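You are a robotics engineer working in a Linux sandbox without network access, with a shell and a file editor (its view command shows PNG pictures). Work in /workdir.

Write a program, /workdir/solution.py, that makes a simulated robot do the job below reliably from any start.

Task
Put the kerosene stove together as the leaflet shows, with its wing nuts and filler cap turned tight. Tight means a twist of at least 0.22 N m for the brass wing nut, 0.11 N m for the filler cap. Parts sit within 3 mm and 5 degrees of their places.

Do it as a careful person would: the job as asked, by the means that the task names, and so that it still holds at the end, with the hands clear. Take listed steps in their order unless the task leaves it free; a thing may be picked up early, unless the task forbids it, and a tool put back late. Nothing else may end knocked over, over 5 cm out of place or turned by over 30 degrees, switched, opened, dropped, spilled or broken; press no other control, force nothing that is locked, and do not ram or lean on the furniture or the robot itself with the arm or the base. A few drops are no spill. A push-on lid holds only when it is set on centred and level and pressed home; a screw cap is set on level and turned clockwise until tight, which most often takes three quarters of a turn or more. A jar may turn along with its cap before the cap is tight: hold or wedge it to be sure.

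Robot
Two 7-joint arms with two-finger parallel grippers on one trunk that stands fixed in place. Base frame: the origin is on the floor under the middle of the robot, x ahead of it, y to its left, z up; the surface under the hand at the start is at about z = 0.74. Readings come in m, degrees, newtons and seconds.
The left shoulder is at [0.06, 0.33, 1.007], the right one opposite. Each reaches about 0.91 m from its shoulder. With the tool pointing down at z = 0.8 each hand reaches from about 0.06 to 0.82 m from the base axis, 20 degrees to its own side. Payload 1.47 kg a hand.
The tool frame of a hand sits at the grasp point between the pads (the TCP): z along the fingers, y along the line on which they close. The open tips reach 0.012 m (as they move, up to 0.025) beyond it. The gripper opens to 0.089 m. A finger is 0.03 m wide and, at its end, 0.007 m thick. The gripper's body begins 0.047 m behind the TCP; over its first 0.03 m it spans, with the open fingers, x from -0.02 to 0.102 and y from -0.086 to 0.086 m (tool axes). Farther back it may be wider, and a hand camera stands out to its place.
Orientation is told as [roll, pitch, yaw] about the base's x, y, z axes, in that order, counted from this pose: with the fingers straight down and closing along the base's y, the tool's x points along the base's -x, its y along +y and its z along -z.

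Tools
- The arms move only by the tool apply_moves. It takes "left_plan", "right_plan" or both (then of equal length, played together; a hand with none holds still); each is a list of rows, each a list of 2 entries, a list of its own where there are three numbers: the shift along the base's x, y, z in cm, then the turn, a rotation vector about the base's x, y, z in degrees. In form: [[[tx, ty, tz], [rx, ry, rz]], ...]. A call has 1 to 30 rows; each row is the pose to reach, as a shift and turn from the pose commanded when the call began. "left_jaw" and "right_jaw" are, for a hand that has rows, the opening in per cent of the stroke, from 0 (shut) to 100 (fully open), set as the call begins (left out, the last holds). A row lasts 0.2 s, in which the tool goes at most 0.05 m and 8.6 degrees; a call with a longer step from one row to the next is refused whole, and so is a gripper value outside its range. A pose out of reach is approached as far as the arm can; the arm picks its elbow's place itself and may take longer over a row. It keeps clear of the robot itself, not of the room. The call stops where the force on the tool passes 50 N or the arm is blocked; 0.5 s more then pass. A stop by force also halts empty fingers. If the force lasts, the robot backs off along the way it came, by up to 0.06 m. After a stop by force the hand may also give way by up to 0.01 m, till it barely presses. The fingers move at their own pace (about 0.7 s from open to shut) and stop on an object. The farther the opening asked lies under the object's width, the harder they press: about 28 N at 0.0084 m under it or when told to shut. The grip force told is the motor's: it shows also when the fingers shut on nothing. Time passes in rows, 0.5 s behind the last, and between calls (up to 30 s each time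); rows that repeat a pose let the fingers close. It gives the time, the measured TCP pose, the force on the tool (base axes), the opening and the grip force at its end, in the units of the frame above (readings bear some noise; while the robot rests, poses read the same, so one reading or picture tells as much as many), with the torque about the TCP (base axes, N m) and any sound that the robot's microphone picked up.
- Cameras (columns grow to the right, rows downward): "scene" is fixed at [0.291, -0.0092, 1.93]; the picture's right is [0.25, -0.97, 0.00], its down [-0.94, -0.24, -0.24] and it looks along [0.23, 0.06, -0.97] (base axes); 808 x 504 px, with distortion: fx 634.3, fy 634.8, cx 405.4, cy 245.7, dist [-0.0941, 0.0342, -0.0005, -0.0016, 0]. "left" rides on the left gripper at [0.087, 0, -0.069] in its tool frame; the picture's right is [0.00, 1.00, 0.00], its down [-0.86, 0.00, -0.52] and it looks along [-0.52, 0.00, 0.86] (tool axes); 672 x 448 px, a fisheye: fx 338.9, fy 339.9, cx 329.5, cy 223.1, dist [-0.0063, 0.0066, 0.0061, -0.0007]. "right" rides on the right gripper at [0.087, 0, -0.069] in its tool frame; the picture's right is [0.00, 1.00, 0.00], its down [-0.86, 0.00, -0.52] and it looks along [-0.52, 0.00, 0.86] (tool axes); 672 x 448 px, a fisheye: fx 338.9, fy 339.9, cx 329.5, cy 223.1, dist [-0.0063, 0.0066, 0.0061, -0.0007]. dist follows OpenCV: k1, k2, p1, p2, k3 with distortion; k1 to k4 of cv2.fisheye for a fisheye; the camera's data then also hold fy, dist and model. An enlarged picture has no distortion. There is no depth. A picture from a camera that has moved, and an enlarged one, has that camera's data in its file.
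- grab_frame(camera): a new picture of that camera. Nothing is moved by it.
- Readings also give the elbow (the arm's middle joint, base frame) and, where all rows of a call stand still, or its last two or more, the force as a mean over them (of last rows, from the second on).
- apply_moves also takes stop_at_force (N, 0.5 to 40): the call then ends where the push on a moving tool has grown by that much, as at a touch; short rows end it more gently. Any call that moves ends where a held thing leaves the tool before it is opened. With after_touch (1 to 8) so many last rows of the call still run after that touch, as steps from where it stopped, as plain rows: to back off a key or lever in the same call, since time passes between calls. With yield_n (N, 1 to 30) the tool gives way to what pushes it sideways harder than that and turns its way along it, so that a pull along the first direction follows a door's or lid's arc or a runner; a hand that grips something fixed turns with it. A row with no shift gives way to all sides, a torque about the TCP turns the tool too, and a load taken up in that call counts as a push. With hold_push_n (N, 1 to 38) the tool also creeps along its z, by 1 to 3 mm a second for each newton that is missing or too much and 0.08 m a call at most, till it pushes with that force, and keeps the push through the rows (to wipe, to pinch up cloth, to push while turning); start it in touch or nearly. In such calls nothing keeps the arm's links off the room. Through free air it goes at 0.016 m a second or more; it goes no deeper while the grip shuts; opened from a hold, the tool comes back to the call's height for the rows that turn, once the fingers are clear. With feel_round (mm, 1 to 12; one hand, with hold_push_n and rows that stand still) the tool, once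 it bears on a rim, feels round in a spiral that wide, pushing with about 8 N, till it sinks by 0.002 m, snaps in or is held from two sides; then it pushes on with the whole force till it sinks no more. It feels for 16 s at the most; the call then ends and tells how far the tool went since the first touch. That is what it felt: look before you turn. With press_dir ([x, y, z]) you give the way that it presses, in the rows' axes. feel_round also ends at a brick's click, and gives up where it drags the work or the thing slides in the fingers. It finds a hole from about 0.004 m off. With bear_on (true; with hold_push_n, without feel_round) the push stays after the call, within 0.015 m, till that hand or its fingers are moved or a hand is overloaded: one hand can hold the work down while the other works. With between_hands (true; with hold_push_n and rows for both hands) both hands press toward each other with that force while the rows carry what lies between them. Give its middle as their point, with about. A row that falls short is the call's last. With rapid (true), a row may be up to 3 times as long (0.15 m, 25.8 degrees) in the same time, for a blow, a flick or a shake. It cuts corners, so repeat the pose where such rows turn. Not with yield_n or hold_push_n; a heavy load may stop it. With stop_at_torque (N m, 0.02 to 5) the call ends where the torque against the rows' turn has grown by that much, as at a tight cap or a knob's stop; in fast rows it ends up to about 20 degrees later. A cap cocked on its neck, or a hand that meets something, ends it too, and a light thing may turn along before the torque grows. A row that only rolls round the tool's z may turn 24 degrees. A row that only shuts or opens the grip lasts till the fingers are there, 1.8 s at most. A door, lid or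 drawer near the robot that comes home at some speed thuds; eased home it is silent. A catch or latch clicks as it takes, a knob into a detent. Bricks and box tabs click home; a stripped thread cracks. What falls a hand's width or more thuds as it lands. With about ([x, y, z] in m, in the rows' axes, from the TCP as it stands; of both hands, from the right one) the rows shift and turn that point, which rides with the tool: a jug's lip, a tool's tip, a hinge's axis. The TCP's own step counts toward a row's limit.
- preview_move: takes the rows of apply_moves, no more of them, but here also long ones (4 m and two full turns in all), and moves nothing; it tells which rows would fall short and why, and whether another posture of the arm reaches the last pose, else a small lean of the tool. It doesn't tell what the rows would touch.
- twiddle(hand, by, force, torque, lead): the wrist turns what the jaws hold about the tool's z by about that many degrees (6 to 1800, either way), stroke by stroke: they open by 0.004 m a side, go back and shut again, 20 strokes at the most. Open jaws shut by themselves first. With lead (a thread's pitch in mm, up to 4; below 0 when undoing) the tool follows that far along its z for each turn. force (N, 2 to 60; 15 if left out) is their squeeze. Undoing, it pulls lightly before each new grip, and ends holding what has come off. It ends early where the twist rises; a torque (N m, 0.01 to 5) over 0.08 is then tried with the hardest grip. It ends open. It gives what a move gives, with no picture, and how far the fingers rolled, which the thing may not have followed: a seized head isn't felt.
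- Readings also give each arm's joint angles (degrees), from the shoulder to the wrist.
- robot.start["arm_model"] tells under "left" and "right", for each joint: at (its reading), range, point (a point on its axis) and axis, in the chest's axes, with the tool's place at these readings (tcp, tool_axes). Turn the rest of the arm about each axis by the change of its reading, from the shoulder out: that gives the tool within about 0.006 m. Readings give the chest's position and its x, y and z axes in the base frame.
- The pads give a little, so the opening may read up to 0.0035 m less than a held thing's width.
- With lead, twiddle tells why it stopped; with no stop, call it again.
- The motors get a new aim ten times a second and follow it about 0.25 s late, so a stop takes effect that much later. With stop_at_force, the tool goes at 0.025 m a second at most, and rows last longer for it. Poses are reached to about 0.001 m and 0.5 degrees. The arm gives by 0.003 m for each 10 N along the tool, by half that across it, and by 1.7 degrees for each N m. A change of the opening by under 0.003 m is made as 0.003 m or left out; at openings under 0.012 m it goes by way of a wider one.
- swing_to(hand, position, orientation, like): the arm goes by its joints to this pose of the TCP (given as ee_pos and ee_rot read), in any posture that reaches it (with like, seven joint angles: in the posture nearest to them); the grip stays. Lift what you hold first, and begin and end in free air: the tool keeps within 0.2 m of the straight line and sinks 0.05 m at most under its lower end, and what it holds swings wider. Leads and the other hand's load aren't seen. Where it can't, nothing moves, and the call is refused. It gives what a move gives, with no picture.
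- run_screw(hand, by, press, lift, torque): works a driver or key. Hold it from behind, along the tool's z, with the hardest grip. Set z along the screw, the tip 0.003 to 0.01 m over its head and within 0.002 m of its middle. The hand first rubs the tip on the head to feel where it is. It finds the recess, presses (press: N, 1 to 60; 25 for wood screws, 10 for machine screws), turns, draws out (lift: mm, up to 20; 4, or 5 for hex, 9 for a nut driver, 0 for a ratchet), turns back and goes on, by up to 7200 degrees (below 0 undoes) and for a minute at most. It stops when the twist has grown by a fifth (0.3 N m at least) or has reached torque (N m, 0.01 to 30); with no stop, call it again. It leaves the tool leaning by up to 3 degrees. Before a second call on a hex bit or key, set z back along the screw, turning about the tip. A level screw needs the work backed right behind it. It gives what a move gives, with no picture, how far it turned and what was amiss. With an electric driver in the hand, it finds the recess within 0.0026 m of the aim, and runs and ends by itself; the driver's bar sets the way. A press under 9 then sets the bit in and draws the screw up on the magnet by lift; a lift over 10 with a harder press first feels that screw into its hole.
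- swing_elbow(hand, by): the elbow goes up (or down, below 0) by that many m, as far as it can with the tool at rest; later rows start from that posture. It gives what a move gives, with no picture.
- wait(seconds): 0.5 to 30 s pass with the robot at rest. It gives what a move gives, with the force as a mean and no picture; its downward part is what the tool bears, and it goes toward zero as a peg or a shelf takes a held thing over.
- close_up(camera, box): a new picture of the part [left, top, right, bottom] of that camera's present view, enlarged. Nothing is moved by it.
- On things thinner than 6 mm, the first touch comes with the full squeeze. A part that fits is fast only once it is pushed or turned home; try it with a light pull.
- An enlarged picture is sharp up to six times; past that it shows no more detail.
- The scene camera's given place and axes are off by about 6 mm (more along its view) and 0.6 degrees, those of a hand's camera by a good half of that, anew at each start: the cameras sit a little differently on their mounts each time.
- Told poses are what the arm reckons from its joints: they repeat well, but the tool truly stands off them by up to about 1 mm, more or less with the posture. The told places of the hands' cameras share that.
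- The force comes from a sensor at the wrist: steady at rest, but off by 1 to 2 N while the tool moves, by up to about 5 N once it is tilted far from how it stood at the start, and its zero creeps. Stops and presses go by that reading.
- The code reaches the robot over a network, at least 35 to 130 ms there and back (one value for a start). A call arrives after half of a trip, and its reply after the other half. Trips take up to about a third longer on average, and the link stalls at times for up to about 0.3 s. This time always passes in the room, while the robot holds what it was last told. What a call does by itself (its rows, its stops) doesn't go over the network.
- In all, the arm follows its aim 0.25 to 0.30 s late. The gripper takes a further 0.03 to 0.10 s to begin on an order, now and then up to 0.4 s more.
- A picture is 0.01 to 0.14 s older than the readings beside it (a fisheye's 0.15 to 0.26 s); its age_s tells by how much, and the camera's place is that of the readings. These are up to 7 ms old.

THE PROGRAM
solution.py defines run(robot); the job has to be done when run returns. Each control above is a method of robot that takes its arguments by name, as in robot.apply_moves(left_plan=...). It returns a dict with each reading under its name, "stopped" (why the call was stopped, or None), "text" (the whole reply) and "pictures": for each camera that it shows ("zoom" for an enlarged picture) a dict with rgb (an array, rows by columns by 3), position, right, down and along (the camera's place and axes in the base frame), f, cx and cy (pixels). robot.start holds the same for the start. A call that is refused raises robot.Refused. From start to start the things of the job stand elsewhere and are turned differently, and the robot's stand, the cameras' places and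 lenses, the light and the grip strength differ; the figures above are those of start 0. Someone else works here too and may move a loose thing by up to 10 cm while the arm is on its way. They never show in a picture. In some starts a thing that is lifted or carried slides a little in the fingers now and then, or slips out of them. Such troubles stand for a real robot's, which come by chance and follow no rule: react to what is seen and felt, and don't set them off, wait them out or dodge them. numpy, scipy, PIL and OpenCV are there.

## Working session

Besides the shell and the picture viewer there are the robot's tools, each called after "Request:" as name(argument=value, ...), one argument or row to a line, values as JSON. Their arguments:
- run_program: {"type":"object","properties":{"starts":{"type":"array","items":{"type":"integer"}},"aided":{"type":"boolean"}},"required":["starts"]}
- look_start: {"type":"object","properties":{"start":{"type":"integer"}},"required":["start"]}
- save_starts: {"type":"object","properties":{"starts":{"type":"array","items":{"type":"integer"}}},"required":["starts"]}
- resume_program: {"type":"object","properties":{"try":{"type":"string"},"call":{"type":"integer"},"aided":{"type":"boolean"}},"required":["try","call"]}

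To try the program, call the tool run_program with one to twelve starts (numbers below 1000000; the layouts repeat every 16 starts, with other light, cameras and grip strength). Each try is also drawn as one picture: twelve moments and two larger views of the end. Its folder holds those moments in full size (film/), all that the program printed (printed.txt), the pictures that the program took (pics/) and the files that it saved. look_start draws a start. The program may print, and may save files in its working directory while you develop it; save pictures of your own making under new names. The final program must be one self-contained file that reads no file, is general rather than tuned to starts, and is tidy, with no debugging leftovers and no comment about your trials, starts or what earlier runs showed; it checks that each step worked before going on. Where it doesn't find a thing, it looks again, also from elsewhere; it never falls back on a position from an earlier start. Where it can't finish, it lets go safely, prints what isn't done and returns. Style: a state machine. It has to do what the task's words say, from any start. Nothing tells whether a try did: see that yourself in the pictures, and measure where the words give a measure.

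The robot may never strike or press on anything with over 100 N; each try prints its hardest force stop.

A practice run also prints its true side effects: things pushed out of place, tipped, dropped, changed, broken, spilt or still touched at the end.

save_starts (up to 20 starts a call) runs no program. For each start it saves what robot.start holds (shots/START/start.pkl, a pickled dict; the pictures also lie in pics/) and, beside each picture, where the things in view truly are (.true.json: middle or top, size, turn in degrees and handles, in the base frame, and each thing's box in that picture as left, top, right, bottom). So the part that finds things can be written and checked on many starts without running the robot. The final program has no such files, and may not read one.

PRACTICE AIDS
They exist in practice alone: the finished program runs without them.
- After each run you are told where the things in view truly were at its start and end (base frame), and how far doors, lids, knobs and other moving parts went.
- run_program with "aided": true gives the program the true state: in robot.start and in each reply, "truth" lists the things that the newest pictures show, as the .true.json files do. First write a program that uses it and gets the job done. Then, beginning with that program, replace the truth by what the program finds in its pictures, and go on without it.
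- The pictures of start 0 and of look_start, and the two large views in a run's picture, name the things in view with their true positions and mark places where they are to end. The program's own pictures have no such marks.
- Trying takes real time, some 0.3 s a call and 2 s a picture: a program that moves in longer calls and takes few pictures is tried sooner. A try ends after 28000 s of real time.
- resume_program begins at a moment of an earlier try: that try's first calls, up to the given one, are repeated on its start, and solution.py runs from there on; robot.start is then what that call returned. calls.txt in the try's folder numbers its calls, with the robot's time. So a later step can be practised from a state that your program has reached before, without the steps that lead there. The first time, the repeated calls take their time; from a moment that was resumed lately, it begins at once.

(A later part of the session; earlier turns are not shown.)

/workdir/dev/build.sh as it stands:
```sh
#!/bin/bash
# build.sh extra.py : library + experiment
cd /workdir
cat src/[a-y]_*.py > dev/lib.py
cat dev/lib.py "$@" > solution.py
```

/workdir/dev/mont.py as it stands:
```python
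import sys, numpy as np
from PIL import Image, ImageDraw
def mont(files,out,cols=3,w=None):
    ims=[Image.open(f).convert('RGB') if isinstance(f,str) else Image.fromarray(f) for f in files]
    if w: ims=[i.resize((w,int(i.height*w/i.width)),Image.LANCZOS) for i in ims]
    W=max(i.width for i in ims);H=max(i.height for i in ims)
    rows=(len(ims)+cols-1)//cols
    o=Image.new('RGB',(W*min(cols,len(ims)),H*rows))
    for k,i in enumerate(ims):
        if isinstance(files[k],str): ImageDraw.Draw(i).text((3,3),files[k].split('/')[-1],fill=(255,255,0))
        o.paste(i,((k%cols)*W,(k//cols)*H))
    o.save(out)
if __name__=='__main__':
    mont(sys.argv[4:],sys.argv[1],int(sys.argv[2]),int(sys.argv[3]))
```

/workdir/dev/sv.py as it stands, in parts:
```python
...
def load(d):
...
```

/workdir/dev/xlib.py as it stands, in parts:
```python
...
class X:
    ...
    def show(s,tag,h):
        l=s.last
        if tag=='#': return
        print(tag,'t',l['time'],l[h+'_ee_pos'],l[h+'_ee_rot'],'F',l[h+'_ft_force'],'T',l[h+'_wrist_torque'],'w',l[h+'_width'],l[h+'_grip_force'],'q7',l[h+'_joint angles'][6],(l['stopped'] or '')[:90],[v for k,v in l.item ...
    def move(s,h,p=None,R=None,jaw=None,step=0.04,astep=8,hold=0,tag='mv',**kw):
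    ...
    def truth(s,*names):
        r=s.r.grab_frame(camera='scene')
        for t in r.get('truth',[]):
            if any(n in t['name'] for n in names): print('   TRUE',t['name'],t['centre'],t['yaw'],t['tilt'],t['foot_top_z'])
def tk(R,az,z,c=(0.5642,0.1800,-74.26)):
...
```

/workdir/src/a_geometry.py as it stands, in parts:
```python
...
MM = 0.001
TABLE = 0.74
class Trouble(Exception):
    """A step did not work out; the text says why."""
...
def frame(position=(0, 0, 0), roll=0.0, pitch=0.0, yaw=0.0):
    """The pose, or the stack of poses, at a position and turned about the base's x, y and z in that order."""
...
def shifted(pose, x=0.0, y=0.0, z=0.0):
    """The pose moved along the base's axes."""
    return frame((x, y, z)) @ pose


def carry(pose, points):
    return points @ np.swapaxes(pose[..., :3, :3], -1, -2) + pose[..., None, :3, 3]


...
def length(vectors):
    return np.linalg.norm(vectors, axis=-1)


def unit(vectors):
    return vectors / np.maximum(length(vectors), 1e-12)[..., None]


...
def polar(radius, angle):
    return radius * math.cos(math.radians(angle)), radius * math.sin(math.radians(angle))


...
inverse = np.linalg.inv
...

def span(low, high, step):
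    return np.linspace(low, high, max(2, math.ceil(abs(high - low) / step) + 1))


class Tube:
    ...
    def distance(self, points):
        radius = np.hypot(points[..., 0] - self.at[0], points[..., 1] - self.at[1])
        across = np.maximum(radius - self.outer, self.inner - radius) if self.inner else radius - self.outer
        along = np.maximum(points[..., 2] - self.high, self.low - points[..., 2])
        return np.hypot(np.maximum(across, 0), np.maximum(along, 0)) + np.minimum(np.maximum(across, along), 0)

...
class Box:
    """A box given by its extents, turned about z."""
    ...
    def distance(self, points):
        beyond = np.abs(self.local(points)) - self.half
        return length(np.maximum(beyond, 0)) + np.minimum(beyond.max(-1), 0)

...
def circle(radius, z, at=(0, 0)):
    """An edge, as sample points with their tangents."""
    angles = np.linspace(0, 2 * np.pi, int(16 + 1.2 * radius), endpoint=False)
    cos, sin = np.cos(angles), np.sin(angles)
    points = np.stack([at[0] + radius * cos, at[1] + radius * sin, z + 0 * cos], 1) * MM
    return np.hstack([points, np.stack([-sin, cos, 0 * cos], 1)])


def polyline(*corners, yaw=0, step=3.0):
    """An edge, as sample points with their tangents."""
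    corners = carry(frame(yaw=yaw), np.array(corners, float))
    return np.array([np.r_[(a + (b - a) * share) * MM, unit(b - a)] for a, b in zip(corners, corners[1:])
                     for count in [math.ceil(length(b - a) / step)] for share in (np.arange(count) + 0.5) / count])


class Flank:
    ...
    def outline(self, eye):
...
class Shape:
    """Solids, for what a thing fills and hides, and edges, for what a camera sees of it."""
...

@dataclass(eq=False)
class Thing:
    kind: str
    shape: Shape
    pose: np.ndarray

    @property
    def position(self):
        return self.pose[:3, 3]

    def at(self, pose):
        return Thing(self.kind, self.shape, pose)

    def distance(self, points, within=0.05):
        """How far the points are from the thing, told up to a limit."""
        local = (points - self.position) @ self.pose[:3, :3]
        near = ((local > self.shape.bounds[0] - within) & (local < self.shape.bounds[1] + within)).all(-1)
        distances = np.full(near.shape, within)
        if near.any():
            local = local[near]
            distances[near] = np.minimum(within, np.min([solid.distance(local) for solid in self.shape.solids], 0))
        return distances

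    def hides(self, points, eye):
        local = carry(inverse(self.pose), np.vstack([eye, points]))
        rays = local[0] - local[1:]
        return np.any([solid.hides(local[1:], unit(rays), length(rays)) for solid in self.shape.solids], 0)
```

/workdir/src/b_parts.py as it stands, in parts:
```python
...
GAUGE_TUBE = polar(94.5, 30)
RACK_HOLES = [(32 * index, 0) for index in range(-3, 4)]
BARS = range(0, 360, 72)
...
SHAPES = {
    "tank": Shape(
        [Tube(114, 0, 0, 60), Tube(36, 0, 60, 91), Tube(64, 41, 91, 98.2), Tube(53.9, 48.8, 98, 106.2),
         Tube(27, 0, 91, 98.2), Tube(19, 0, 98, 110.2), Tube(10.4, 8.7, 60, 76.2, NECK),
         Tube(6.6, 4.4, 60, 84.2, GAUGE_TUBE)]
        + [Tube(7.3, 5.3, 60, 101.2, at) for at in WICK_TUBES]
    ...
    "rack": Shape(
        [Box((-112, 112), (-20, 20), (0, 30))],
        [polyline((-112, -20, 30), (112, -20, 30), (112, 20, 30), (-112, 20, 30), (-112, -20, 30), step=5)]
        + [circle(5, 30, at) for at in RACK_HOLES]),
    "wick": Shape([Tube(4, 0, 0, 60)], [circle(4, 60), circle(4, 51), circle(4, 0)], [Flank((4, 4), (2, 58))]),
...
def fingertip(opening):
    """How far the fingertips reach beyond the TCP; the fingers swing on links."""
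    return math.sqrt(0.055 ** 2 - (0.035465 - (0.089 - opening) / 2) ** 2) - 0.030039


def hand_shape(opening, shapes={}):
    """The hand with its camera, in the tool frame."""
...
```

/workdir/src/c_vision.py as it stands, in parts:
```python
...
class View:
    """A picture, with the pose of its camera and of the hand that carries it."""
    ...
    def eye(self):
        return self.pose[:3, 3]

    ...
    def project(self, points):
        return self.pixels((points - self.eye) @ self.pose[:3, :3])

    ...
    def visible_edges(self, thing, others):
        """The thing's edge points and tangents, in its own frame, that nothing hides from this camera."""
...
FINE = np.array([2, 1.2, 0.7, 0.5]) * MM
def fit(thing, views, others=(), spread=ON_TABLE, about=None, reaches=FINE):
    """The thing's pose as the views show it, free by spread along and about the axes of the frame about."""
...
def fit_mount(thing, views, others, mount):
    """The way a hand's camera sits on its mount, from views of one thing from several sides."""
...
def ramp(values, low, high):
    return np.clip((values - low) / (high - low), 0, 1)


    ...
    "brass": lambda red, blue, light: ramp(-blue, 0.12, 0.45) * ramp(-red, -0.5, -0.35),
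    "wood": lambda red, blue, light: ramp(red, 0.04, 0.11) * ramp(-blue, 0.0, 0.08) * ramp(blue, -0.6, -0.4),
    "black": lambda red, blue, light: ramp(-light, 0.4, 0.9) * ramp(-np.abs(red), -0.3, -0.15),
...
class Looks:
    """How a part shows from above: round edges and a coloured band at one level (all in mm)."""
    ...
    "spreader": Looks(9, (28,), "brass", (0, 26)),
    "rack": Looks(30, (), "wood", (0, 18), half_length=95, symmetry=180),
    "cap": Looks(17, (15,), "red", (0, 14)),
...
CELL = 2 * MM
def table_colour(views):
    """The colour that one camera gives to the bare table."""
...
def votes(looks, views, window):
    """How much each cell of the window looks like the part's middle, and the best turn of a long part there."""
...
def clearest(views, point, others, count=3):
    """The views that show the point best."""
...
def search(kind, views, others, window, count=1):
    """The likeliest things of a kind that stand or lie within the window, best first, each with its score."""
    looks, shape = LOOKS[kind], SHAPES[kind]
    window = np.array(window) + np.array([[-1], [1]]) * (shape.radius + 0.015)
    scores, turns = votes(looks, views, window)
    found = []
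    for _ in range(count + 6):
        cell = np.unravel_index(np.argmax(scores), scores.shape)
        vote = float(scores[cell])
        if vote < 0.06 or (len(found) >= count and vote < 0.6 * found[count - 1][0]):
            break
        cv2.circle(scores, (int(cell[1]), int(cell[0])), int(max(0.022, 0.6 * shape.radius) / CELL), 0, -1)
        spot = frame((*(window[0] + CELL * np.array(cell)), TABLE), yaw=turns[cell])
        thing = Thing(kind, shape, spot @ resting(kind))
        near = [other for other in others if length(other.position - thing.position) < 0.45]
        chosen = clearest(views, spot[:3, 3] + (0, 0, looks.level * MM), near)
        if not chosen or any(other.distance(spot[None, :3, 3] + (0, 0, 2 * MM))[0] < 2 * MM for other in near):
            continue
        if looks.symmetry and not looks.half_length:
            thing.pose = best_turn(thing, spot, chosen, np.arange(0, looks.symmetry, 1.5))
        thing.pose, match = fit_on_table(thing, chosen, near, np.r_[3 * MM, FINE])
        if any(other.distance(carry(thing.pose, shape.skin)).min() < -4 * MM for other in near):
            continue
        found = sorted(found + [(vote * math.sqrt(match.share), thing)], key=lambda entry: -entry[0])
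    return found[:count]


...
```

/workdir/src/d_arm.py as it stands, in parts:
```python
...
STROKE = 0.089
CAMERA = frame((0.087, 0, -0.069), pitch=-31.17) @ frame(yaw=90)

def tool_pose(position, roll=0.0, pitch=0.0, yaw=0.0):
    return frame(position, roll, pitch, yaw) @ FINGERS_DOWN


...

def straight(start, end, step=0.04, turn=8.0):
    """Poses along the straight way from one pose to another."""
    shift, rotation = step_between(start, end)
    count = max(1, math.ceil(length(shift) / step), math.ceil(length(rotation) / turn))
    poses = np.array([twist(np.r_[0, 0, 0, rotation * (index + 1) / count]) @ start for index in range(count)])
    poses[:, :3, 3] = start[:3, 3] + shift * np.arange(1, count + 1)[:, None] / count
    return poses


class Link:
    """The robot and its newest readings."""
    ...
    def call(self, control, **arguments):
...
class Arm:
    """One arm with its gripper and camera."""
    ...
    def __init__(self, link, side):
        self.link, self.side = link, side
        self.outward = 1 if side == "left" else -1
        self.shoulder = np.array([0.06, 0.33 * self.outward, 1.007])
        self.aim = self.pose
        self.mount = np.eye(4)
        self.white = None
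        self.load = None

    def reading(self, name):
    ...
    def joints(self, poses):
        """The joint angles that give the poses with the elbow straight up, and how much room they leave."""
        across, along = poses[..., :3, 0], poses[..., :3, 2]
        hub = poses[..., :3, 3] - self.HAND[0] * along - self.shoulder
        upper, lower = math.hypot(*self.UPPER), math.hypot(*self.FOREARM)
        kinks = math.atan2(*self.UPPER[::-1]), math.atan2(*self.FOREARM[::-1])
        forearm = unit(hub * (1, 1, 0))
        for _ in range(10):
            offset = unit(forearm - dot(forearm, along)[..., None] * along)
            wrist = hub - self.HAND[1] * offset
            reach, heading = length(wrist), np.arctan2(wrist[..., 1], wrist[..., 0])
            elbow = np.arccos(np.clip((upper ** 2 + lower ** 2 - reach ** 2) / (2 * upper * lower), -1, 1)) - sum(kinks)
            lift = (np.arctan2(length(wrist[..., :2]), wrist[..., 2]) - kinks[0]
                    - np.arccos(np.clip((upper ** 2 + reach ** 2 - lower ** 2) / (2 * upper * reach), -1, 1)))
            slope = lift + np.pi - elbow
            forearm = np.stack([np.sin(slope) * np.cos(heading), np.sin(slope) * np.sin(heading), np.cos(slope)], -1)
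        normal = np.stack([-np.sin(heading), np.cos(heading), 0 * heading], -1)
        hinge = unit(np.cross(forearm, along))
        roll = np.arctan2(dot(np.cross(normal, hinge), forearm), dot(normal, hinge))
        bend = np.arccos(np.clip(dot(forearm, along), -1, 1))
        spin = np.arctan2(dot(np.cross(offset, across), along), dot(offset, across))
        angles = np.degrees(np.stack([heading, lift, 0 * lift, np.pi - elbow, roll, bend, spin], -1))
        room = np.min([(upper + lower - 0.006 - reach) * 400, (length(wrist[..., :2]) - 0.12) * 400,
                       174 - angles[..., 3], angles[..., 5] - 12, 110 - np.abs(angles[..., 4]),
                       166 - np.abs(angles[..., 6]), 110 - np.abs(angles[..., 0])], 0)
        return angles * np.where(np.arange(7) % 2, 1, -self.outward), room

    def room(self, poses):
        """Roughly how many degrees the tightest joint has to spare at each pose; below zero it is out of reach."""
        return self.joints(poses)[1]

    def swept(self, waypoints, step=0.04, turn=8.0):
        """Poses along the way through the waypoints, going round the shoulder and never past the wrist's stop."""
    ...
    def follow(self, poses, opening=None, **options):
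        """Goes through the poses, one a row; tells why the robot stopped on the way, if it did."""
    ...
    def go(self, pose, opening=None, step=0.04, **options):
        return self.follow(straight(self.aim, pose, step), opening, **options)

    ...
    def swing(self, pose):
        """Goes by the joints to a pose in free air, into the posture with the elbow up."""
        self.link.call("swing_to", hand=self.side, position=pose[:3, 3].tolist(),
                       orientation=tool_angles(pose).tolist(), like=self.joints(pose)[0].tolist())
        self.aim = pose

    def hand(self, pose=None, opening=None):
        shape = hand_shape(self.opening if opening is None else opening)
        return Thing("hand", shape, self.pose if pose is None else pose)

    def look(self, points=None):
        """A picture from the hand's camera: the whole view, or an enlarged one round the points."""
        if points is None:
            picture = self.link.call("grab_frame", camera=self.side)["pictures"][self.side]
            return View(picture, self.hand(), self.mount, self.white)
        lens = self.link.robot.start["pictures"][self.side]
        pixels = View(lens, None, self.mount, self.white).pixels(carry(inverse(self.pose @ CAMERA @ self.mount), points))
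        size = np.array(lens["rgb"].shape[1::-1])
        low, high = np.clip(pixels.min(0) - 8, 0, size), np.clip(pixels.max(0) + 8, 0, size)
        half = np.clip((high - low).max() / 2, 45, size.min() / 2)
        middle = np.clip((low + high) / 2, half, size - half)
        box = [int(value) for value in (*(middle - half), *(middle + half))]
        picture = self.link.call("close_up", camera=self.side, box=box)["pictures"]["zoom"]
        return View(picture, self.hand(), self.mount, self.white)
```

View /workdir/v/a.png

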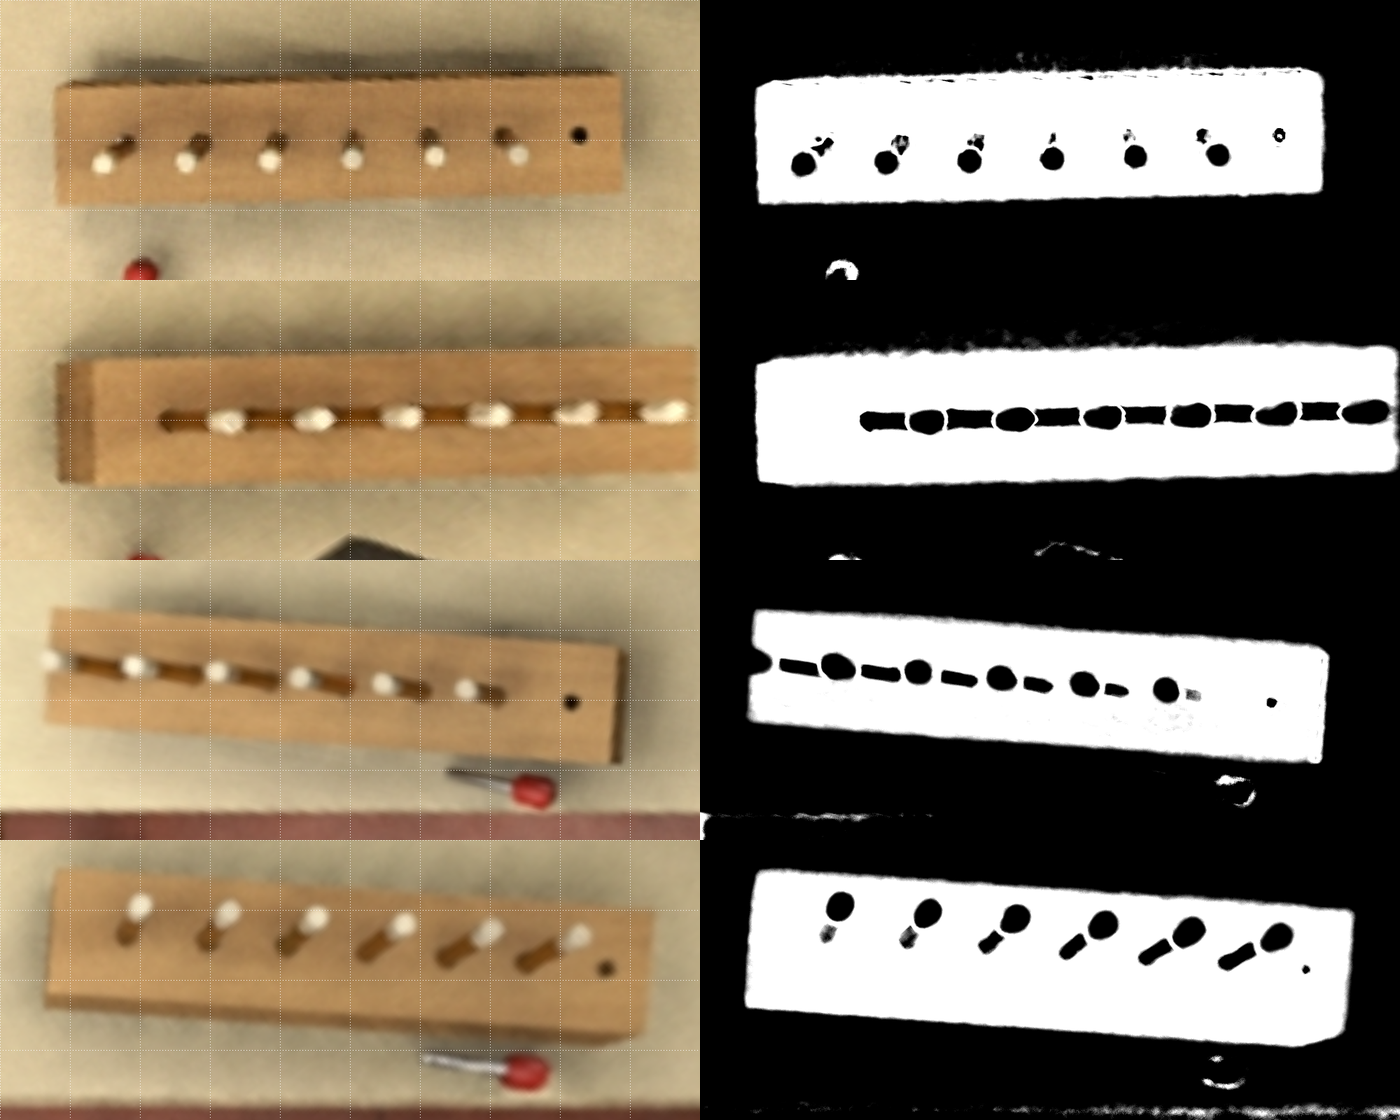

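```bash
cd /workdir; python - <<'EOF'
s=open('/workdir/src/b_parts.py').read()
s=s.replace("RACK_HOLES = [(32 * index, 0) for index in range(-3, 4)]","RACK_HOLES = [(4.4 + 32 * index, 0) for index in range(-3, 4)]")
s=s.replace('''        [Box((-112, 112), (-20, 20), (0, 30))],
        [polyline((-112, -20, 30), (112, -20, 30), (112, 20, 30), (-112, 20, 30), (-112, -20, 30), step=5)]
        + [circle(5, 30, at) for at in RACK_HOLES]),''','''        [Box((-118, 118), (-24.5, 24.5), (0, 38))],
        [polyline((-118, -24.5, 38), (118, -24.5, 38), (118, 24.5, 38), (-118, 24.5, 38), (-118, -24.5, 38))]),''')
open('/workdir/src/b_parts.py','w').write(s)
s=open('/workdir/src/c_vision.py').read()
s=s.replace('Looks(30, (), "wood", (0, 18), half_length=95','Looks(38, (), "wood", (0, 23), half_length=97').replace("* ramp(blue, -0.6, -0.4),","* ramp(-red, -0.45, -0.35),")
open('/workdir/src/c_vision.py','w').write(s)
EOF
dev/build.sh; cat > dev/t.py <<'EOF'
from sv import *
W=((0.18,-0.6),(0.9,0.72))
for s in (16,17,18,22,24,27):
    V,T=load(f'runs/014_start{s}'); V=V[:5]
    (sc,tank),=search('tank',V,[],W)
    p,m,ma=fit_mount(tank,clearest(V,tank.position+(0,0,.1),[],5),[],np.eye(4))
    for v in V: v.pose=v.told@m
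    F=search('rack',V,[tank],W,2); r=F[0][1]
    p,ma=fit(r,V,[tank],(.01,.01,.01,.1,.1,5))
    w=[t['centre'][:2]+[.74] for t in T if 'wick' in t['name']]
    print(s,[round(f[0],2) for f in F],p[:3,3],ma,carry(inverse(p),np.array(w))[[0,-1],:2].ravel()*1000)
EOF
python dev/t.py
```

```text
16 [0.61, 0.33] [0.3699 0.4102 0.7343] Match(share=0.7894736842105263, count=270) [ 89.9264   0.2049 -70.273    0.5922]
17 [0.47, 0.4] [0.6086 0.8461 0.7399] Match(share=0.5445544554455446, count=220) [-311.2039 -488.0658 -310.7391 -648.0683]
18 [0.77, 0.44] [0.4409 0.251  0.7358] Match(share=0.8205128205128205, count=608) [ 92.023   -1.4835 -68.0041  -2.0042]
22 [0.46, 0.32] [0.4245 0.3876 0.7399] Match(share=0.3260135135135135, count=193) [ 82.381    0.7876 -77.9185   9.3355]
24 [0.71, 0.56] [0.3893 0.3335 0.7365] Match(share=0.7596153846153846, count=316) [ 88.5018   0.8428 -71.3039  -0.612 ]
27 [0.51, 0.26] [0.553  0.4501 0.7338] Match(share=0.8984375, count=690) [ 90.2182  -1.9763 -70.1592  -1.6625]
```

```bash
cd /workdir; cat > dev/t.py <<'EOF'
from sv import *
W=((0.18,-0.6),(0.9,0.72))
D=[]
def shape(L,Wd,H): return Shape([Box((-L,L),(-Wd,Wd),(0,H))],[polyline((-L,-Wd,z),(L,-Wd,z),(L,Wd,z),(-L,Wd,z),(-L,-Wd,z)) for z in (0,H)],step=.05)
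for s in (16,18,24,27):
    V,T=load(f'runs/014_start{s}'); V=V[:5]
    (sc,tank),=search('tank',V,[],W)
    p,m,ma=fit_mount(tank,clearest(V,tank.position+(0,0,.1),[],5),[],np.eye(4))
    for v in V: v.pose=v.told@m
    r=search('rack',V,[tank],W,1)[0][1]
    w=[t['centre'][:2]+[.74] for t in T if 'wick' in t['name']]
    D.append((V,r,w))
res=[]
for L,Wd,H in itertools.product((118,119,120,121),(24,24.5,25,25.5),(30,32,34,36)):
    sh=shape(L,Wd,H); c=0;o=[]
    for V,r,w in D:
        p,ma=fit(Thing('rack',sh,r.pose),V[:3],[],reaches=np.array([4,2,1])*MM); c+=ma.share; o.append(carry(inverse(p),np.array(w))[[0,-1],0]*1000)
    res.append((round(c,2),L,Wd,H,np.mean(o,0)))
for r in sorted(res,key=lambda r:-r[0])[:5]: print(r)
EOF
python dev/t.py
```

```text
(3.61, 120, 25, 32, array([ 89.5871, -70.5161]))
(3.57, 119, 25, 32, array([ 89.4717, -70.6315]))
(3.46, 121, 25, 32, array([ 90.0484, -70.0547]))
(3.44, 118, 25, 32, array([ 89.9714, -70.1317]))
(3.39, 120, 24.5, 32, array([ 89.5921, -70.5115]))
```

```bash
cd /workdir; python - <<'EOF'
s=open('/workdir/src/b_parts.py').read()
s=s.replace("RACK_HOLES = [(4.4 + 32 * index, 0) for index in range(-3, 4)]","RACK_HOLES = [(x, 0) for x in range(-90, 103, 32)]")
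s=s.replace('''        [Box((-118, 118), (-24.5, 24.5), (0, 38))],
        [polyline((-118, -24.5, 38), (118, -24.5, 38), (118, 24.5, 38), (-118, 24.5, 38), (-118, -24.5, 38))]),''','''        [Box((-120, 120), (-25, 25), (0, 32))],
        [polyline((-120, -25, z), (120, -25, z), (120, 25, z), (-120, 25, z), (-120, -25, z)) for z in (0, 32)]),''')
s+='''

@dataclass
class Grip:
    """A way to hold a part: the tool's pose in the part's frame, the part's width there, the opening to come with."""
    pose: np.ndarray
    width: float
    opening: float
    cost: float = 0.0


def pinches(point, depth, width, opening, pitches=(0, 10, -10, 20, -20, 30, -30), base=np.eye(4), cost=0.0):
    """Grips on a point, closing along y, with the lowest corner of the fingertips depth under it (all in mm)."""
    grips = []
    for pitch, yaw in itertools.product(pitches, (0, 180)):
        cos, sin = polar(1, abs(pitch))
        inward = min(15, depth / max(2 * sin, 1e-9))
        upward = (depth - inward * sin) / cos
        pad = np.array([np.sign(pitch) * (inward - 15), 0, fingertip(width * MM) / MM - upward])
        pose = base @ tool_pose(np.array(point) * MM, 0, pitch, yaw) @ frame(-pad * MM)
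        grips.append(Grip(pose, width * MM, opening * MM, cost + abs(pitch) / 10))
    return grips


GRIPS = {
    "wick": pinches((0, 0, 56), 10, 8, 22, (0, 10, -10, 20, -20)),
    "cap": pinches((0, 0, 11), 7, 30.4, 46, (0,)),
    "narrow sleeve": pinches((0, 0, 58), 12, 52, 70),
    "spreader": pinches((0, 0, 22), 9, 15, 34),
    "wide sleeve": pinches((0, 43.2, 73), 7, 5.7, 24),
    "chimney": pinches((0, 57.5, 79), 7, 5, 24),
    "plate": pinches((0, -90.5, 2), 1.5, 60, 72, (0,)),
    "nut": pinches((0, 0, 5), 3, 14.5, 28, (0,)),
    "pan ring": pinches((50, 0, 36), 9, 6, 26),
    "rack": pinches((0, 0, 24), 12, 50, 68),
}
'''
open('/workdir/src/b_parts.py','w').write(s)
s=open('/workdir/src/d_arm.py').read()
a=s.index("def tool_pose"); b=s.index("def straight")
blk=s[a:b]; s=s[:a]+s[b:]
s=s.replace("166 - np.abs(angles[..., 6]), 110","152 - np.abs(angles[..., 6]), 110")
s=s.replace('''        self.white = None
''','''        self.white = None
        self.lens = View(link.readings["pictures"][side], None, self.mount, None)
''').replace('''        lens = self.link.robot.start["pictures"][self.side]
        pixels = View(lens, None, self.mount, self.white).pixels(carry(inverse(self.pose @ CAMERA @ self.mount), points))
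        size = np.array(lens["rgb"].shape[1::-1])
''','''        pixels, size = self.lens.pixels(carry(inverse(self.pose @ CAMERA @ self.mount), points)), self.lens.size
''').replace('''    def hand(self, pose=None''','''    def round_shoulder(self, heading, radius, height, pitch=0.0):
        """A pose with the camera on the far side; the heading counts toward the arm's own side."""
        heading *= self.outward
        return tool_pose((*(self.shoulder[:2] + polar(radius, heading)), height), 0, pitch, heading + 180)

    def hand(self, pose=None''')
open('/workdir/src/d_arm.py','w').write(s)
s=open('/workdir/src/a_geometry.py').read()
s=s.replace("def span(low",blk+"def span(low")
open('/workdir/src/a_geometry.py','w').write(s)
s=open('/workdir/src/c_vision.py').read()
s=s.replace('Looks(38, (), "wood"','Looks(28, (), "wood"')
s=s.replace('''    window = np.array(window) + np.array([[-1], [1]]) * (shape.radius + 0.015)
    scores, turns = votes(looks, views, window)
''','''    border = int((shape.radius + 0.015) / CELL)
    window = np.array(window) + np.array([[-1], [1]]) * border * CELL
    scores, turns = votes(looks, views, window)
    scores[:border] = scores[-border:] = scores[:, :border] = scores[:, -border:] = 0
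''').replace("np.r_[3 * MM, FINE])","np.r_[np.clip(shape.radius / 15, 2 * MM, 8 * MM), 3 * MM, FINE])")
open('/workdir/src/c_vision.py','w').write(s)
EOF
cat > src/e_bench.py <<'EOF'


# ------------------------------------------------------------------------------------ the table and paths

ROOMY = 0.03
LIFT = 0.095
HEADROOM = TABLE + 0.265


class Bench:
    """What stands where, and the ways round it."""

    def __init__(self, arms):
        self.arms = arms
        self.things = []
        self.seats = {}
        self.outline = None

    def all(self, kind):
        return [thing for thing in self.things if thing.kind == kind]

    @property
    def tank(self):
        return self.all("tank")[0]

    def others(self, *left_out):
        return [thing for thing in self.things if thing not in left_out]

    def put(self, thing, pose):
        """Notes a thing's pose; what sits in or on it goes along."""
        thing.pose = pose
        for part, (holder, seat) in self.seats.items():
            if holder is thing:
                part.pose = pose @ seat

    def seat(self, part, holder, pose):
        part.pose = pose
        self.seats[part] = holder, inverse(holder.pose) @ pose

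    def take_outline(self):
        """The parts' common outline lies on the table, and neither the leaflet nor a wall stands within it."""
        points = np.vstack([carry(thing.pose, thing.shape.skin) for thing in self.things])
        self.outline = cv2.convexHull(points[:, :2].astype(np.float32))[:, 0]

    def depth_in_outline(self, point):
        return cv2.pointPolygonTest(self.outline, (float(point[0]), float(point[1])), True)

    def room_clearance(self, points):
        """The distance of the points from the table and from where the unseen parts of the room may begin."""
        corners = self.outline[np.argsort(self.outline[:, 1])]
        chord = np.interp(corners[:, 1], corners[[0, -1], 1], corners[[0, -1], 0])
        back = corners[corners[:, 0] >= chord - 1e-6]
        beyond = np.interp(points[..., 1], back[:, 1], back[:, 0]) + 0.07 - points[..., 0]
        right, left = min(corners[0, 1] - 0.22, -0.6), max(corners[-1, 1] + 0.22, 0.6)
        return np.min([points[..., 2] - TABLE, np.maximum(beyond, points[..., 2] - HEADROOM),
                       points[..., 1] - right, left - points[..., 1]], 0)

    def clearance(self, arm, poses, opening, skip=(), load=None, table=True):
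        """How near the hand, and a load given by its pose in the tool, comes to anything at each pose."""
        skin = hand_shape(opening).skin
        if load is not None:
            skin = np.vstack([skin, carry(load.pose, load.shape.skin[::max(1, len(load.shape.skin) // 600)])])
        points = carry(poses, skin)
        nearest = np.minimum(self.room_clearance(points if table else points + (0, 0, 4 * MM)), ROOMY)
        for thing in self.others(*skip) + [other.hand() for other in self.arms if other is not arm]:
            nearest = np.minimum(nearest, thing.distance(points, ROOMY))
        return nearest.min(-1)

    def route(self, arm, goal, opening, skip=(), load=None):
        """The rows of a free way to the goal, or None."""
        ends = np.array([arm.aim, goal])
        slack = self.clearance(arm, ends, opening, skip, load)
        tightest = min(0, arm.room(ends).min() - 1)
        ways = [ends]
        for height, farthest in itertools.product(np.arange(ends[:, 2, 3].max(), 1.24, 0.035), (1, 0.62, 0.5)):
            offsets = ends[:, :2, 3] - arm.shoulder[:2]
            raised = ends.copy()
            raised[:, :2, 3] = arm.shoulder[:2] + unit(offsets) * np.clip(length(offsets), 0.3, farthest)[:, None]
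            raised[:, 2, 3] = height
            ways.append(np.array([ends[0], *raised, ends[1]]))
        for way in ways:
            poses = arm.swept(way, 0.015, 6)
            if arm.room(poses).min() < tightest:
                continue
            gone = np.arange(len(poses)) * 0.015
            needed = np.minimum(np.minimum(slack[0] + 0.12 * gone, slack[1] + 0.12 * gone[::-1]), ROOMY) - 4 * MM
            if all((self.clearance(arm, poses[part::4], opening, skip, load) >= needed[part::4]).all()
                   for part in range(min(4, len(poses)))):
                return arm.swept(way)
        return None

    def travel(self, arm, goal, opening=None):
        """Takes the hand, and what it holds, to the goal."""
        widest = max(arm.opening, opening or 0)
        load = arm.load and arm.load.thing.at(arm.load.pose)
        rows = self.route(arm, goal, widest, [arm.load.thing] if arm.load else [], load)
        if rows is None:
            raise Trouble(f"the {arm.side} hand has no free way")
        stopped = arm.follow(rows, opening)
        if stopped:
            raise Trouble(f"the {arm.side} hand was stopped on its way ({stopped})")

    def viewpoints(self, arm, point, distances):
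        """Free poses from which the hand's camera faces the point, with the camera's lean from upright for each."""
        grid = np.array(list(itertools.product(range(0, 360, 20), (-15, 0, 15, 30, 45), (-25, 0, 25), distances)))
        poses = tool_pose((0, 0, 0), grid[:, 2], grid[:, 1], grid[:, 0])
        cameras = poses @ CAMERA
        poses[:, :3, 3] = point - grid[:, 3:] * cameras[:, :3, 2] - cameras[:, :3, 3]
        poses = poses[(arm.room(poses) > 8) & (poses[:, 2, 3] > TABLE + 0.14)]
        if len(poses):
            poses = poses[self.clearance(arm, poses, arm.opening) >= ROOMY]
        return poses, np.degrees(np.arccos(-(poses @ CAMERA)[:, 2, 2]))
EOF
cat > src/f_task.py <<'EOF'


# ----------------------------------------------------------------------------------------------- the job

WORKSPACE = ((0.16, -0.62), (0.92, 0.74))
SURVEY = ((20, 0.42, 20), (15, 0.62, 35), (-25, 0.62, 35), (-45, 0.44, 20), (-10, 0.40, 15))
PARTS = {"tank": 1, "plate": 1, "pan ring": 1, "chimney": 1, "wide sleeve": 1, "narrow sleeve": 1, "spreader": 1,
         "rack": 1, "cap": 1, "dipstick": 1, "nut": 3}


@dataclass
class Load:
    thing: Thing
    pose: np.ndarray
    grip: Grip


def around(point, half):
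    return point[:2] - half, point[:2] + half


class Builder:
    def __init__(self, robot):
        self.link = Link(robot)
        self.arms = [Arm(self.link, side) for side in ("left", "right")]
        self.bench = Bench(self.arms)
        self.pictures = {}

    def rest_pose(self, arm):
        return arm.round_shoulder(22, 0.31, 1.16)

    def park(self, arm):
        if length(arm.aim[:3, 3] - self.rest_pose(arm)[:3, 3]) > 0.01:
            self.bench.travel(arm, self.rest_pose(arm))

    def scan(self, arm):
        views = []
        for heading, radius, pitch in SURVEY:
            if arm.follow(arm.swept(np.array([arm.aim, arm.round_shoulder(heading, radius, 1.10, pitch)])), STROKE):
                raise Trouble("a hand was stopped while looking round")
            views.append(arm.look())
        arm.white = table_colour(views)
        for view in views:
            view.white = arm.white
        return views

    def survey(self):
        for arm in self.arms[::-1]:
            arm.go(shifted(arm.aim, z=max(0.0, 1.12 - arm.aim[2, 3])))
        for arm in sorted(self.arms, key=lambda arm: -arm.outward * arm.aim[1, 3]):
            arm.swing(self.rest_pose(arm))
        views = []
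        for arm in self.arms[::-1]:
            own = self.scan(arm)
            (_, tank), = search("tank", own, [], WORKSPACE)
            self.bench.things = [tank]
            self.bench.outline = np.float32([(0.1, -0.3), (0.7, -0.3), (0.7, 0.4), (0.1, 0.4)])
            self.calibrate(arm, tank, own)
            views += own
            self.park(arm)
        self.views = views
        for kind, count in list(PARTS.items())[1:]:
            found = search(kind, views, self.bench.things, WORKSPACE, count)
            self.bench.things += [thing for _, thing in found]
        self.bench.take_outline()

    def calibrate(self, arm, tank, views):
        middle = tank.position + (0, 0, 0.1)
        poses, leans = self.bench.viewpoints(arm, middle, (0.26, 0.32))
        poses = poses[(leans < 52) & (poses[:, 2, 3] > HEADROOM)]
        turns = Rotation.from_matrix(poses[:, :3, :3])
        spins = arm.joints(poses)[0][:, 6]
        chosen = [int(np.argmin(spins))]
        for _ in range(3):
            chosen.append(int(np.argmax(np.min([(turns * turns[index].inv()).magnitude() for index in chosen], 0))))
        close = []
        for index in sorted(chosen, key=lambda index: spins[index]):
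            self.bench.travel(arm, poses[index])
            close.append(arm.look(carry(tank.pose, tank.shape.edges[:, :3])))
        tank.pose, arm.mount, match = fit_mount(tank, close + clearest(views, middle, []), [], arm.mount)
        self.close = close
        for view in views + close:
            view.pose = view.told @ arm.mount
EOF
cat > dev/hooks.py <<'EOF'


# ---- development hooks
import pickle as _pk, time as _time, sys as _sys, os as _os
np.set_printoptions(precision=4,suppress=True,linewidth=170)
_log=open('log.txt','w',buffering=1); _n=[0]; _t0=_time.time()
def log(*a): print(*a,file=_log)
def mm(p): return (np.asarray(p)*1000).round(1)
_call=Link.call
def _logged(self,control,**k):
    r=_call(self,control,**k); _n[0]+=1
    if control in('grab_frame','close_up'): log(f'#{_n[0]} {control}'); return r
    side='left' if 'left_plan' in k or k.get('hand')=='left' else 'right' if 'right_plan' in k or k.get('hand')=='right' else getattr(self,'side','left'); self.side=side
    g=lambda n:r.get(f'{side}_{n}')
    log(f"#{_n[0]} t{r['time']} {side[0]} {len(k.get(side+'_plan',[]))}",{a:(round(b,2) if isinstance(b,float) else b) for a,b in k.items() if 'plan' not in a and a not in('like','position','orientation','hand')} or '',g('ee_pos'),g('ee_rot'),'F',g('ft_force'),'T',g('wrist_torque'),'w',g('width'),g('grip_force'),(r['stopped'] or '')[:110],*[v for a,v in r.items() if 'sound' in a])
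    return r
Link.call=_logged
def overlay(name,v,things,others=(),scale=1.5):
    im=cv2.resize(v.rgb,None,fx=scale,fy=scale,interpolation=cv2.INTER_CUBIC)
    for t in things:
        e=v.visible_edges(t,[o for o in others if o is not t])
        for u in v.project(carry(t.pose,e[:,:3])): cv2.circle(im,tuple((((u+0.5)*scale-0.5)*16).round().astype(int).tolist()),8,(0,255,255),-1,cv2.LINE_AA,4)
    cv2.imwrite(f'o{_n[0]:04d}_{name.replace(" ","_")}.jpg',im[...,::-1])
def save(b,name):
    r=b.link.robot; b.link.robot=None; _pk.dump((b,_n[0]),open(f'{name}.pkl','wb')); b.link.robot=r; log('SAVED',name,'at',_n[0],'real',round(_time.time()-_t0))
class _U(_pk.Unpickler):
    def find_class(s,m,n): return globals()[n] if n in globals() and m.split('.')[0] not in('numpy','scipy','builtins','cv2') else super().find_class(m,n)
def restore(path,robot):
    b,_n[0]=_U(open('/workdir/runs/'+path+'.pkl','rb')).load(); b.link.robot=robot
    for t in b.bench.things: t.shape=SHAPES[t.kind]
    return b
def truth(b,*names):
    for t in b.link.call('grab_frame',camera='scene').get('truth',[]):
        if any(n in t['name'] for n in names): log('   TRUE',t['name'],t['centre'],t['yaw'],t['tilt'],t['foot_top_z'])
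def desc(p): return f"{mm(p[:3,3])} {Rotation.from_matrix(p[:3,:3]).as_euler('xyz',degrees=True).round(2)}"
EOF
cat > dev/e10.py <<'EOF'
def run(robot):
    b=Builder(robot); b.survey()
    for t in b.bench.things: log(t.kind,desc(t.pose))
    for a in b.arms: log(desc(a.mount))
    for i in (1,4,6,9): overlay(f'survey{i}',b.views[i],b.bench.things,b.bench.things)
    for i,v in enumerate(b.close): overlay(f'cal{i}',v,[b.bench.tank],scale=1)
    save(b,'surveyed')
EOF
dev/build.sh dev/hooks.py dev/e10.py
```

```text
(no output)
```

Request:
run_program(
  starts=[0],
)

```text
start 0: the program crashed; ended at 78 s after 43 calls; force stops 0; side effects: none; picture: runs/015_start0/film.png
truly, at the start (base frame, m): stove tank middle [0.564, 0.18, 0.845], turned -74.0 degrees; stove wick middle [0.374, 0.5, 0.778], turned -93.0 degrees; stove wick middle [0.372, 0.468, 0.778], turned -93.0 degrees; stove wick middle [0.371, 0.436, 0.778], turned -93.0 degrees; stove wick middle [0.369, 0.404, 0.778], turned -93.0 degrees; stove wick middle [0.368, 0.372, 0.778], turned -93.0 degrees; stove wick middle [0.366, 0.34, 0.778], turned -93.0 degrees; fuel dipstick middle [0.347, 0.596, 0.746], turned -128.0 degrees; narrow flame sleeve middle [0.434, -0.197, 0.774], turned -118.0 degrees; flame spreader middle [0.531, -0.257, 0.754], turned 176.0 degrees; wide flame sleeve middle [0.505, -0.381, 0.779], turned 106.0 degrees; stove chimney middle [0.384, -0.048, 0.782], turned -88.0 degrees; stove top plate middle [0.565, 0.492, 0.746], turned 102.0 degrees; pan ring middle [0.605, -0.1, 0.76], turned -84.0 degrees; brass wing nut middle [0.392, 0.222, 0.749], turned -74.0 degrees; brass wing nut middle [0.366, 0.089, 0.749], turned -141.0 degrees
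truly, at the end (base frame, m): stove tank middle [0.564, 0.18, 0.845], turned -74.0 degrees; stove wick middle [0.374, 0.5, 0.778], turned -93.0 degrees; stove wick middle [0.372, 0.468, 0.778], turned -93.0 degrees; stove wick middle [0.371, 0.436, 0.778], turned -93.0 degrees; stove wick middle [0.369, 0.404, 0.778], turned -93.0 degrees; stove wick middle [0.368, 0.372, 0.778], turned -93.0 degrees; stove wick middle [0.366, 0.34, 0.778], turned -93.0 degrees; fuel dipstick middle [0.347, 0.596, 0.746], turned -128.0 degrees; narrow flame sleeve middle [0.434, -0.197, 0.774], turned -118.0 degrees; flame spreader middle [0.531, -0.257, 0.754], turned 176.0 degrees; wide flame sleeve middle [0.505, -0.381, 0.779], turned 106.0 degrees; stove chimney middle [0.384, -0.048, 0.782], turned -88.0 degrees; stove top plate middle [0.565, 0.492, 0.746], turned 102.0 degrees; pan ring middle [0.605, -0.1, 0.76], turned -84.0 degrees; brass wing nut middle [0.392, 0.222, 0.749], turned -74.0 degrees; brass wing nut middle [0.366, 0.089, 0.749], turned -141.0 degrees
Traceback (most recent call last):
  File "solution.py", line 1101, in run
    save(b,'surveyed')
    ~~~~^^^^^^^^^^^^^^
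  File "solution.py", line 1084, in save
    r=b.link.robot; b.link.robot=None; _pk.dump((b,_n[0]),open(f'{name}.pkl','wb')); b.link.robot=r; log('SAVED',name,'at',_n[0],'real',round(_time.time()-_t0))
                                       ~~~~~~~~^^^^^^^^^^^^^^^^^^^^^^^^^^^^^^^^^^^^
_pickle.PicklingError: Can't pickle <class '<run_path>.Builder'>: import of module '<run_path>' failed
```

```bash
cd /workdir; d=$(ls -d runs/* | tail -1); echo $d; tail -17 $d/log.txt; tail -2 $d/calls.txt; python dev/mont.py v/a.png 4 450 $d/o*.jpg
```

```text
runs/015_start0
#42 close_up
#43 t77.5 l 8  [0.3474, 0.4463, 1.1597] [0.3, 0.1, -157.7] F [0.1, -0.4, -0.2] T [0.07, 0.02, 0.01] w 0.089 0.0 
tank [564.2 180.  739.9] [  0.01  -0.02 -74.17]
plate [564.8 492.  740. ] [  0.01  -0.   101.54]
pan ring [605. -90. 740.] [ 0.    0.01 59.77]
chimney [385.  -47.6 739.9] [ 0.01 -0.01  0.28]
wide sleeve [ 507.1 -380.2  740. ] [-0.   -0.01  0.29]
narrow sleeve [ 434.6 -197.   740. ] [ 0.01 -0.01  0.1 ]
spreader [ 532.2 -257.1  740. ] [-0.   -0.    0.12]
rack [371.2 410.2 740. ] [ 0.01  0.   87.  ]
cap [345.8 191.5 740. ] [-0.    0.    0.14]
dipstick [368.4 580.6 742.6] [  0.01  82.88 140.15]
nut [392.7 218.  740. ] [ -0.  -0. 107.]
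nut [321.6 114.8 740. ] [  0.     0.   106.44]
nut [366.8  89.3 740. ] [-0.    0.   37.52]
[ 0.3 -1.1 -1. ] [-0.13 -0.26  0.11]
[-0.6  1.5 -1.4] [-0.12  0.21  0.03]
42 74.7 s close_up
43 77.5 s apply_moves
```

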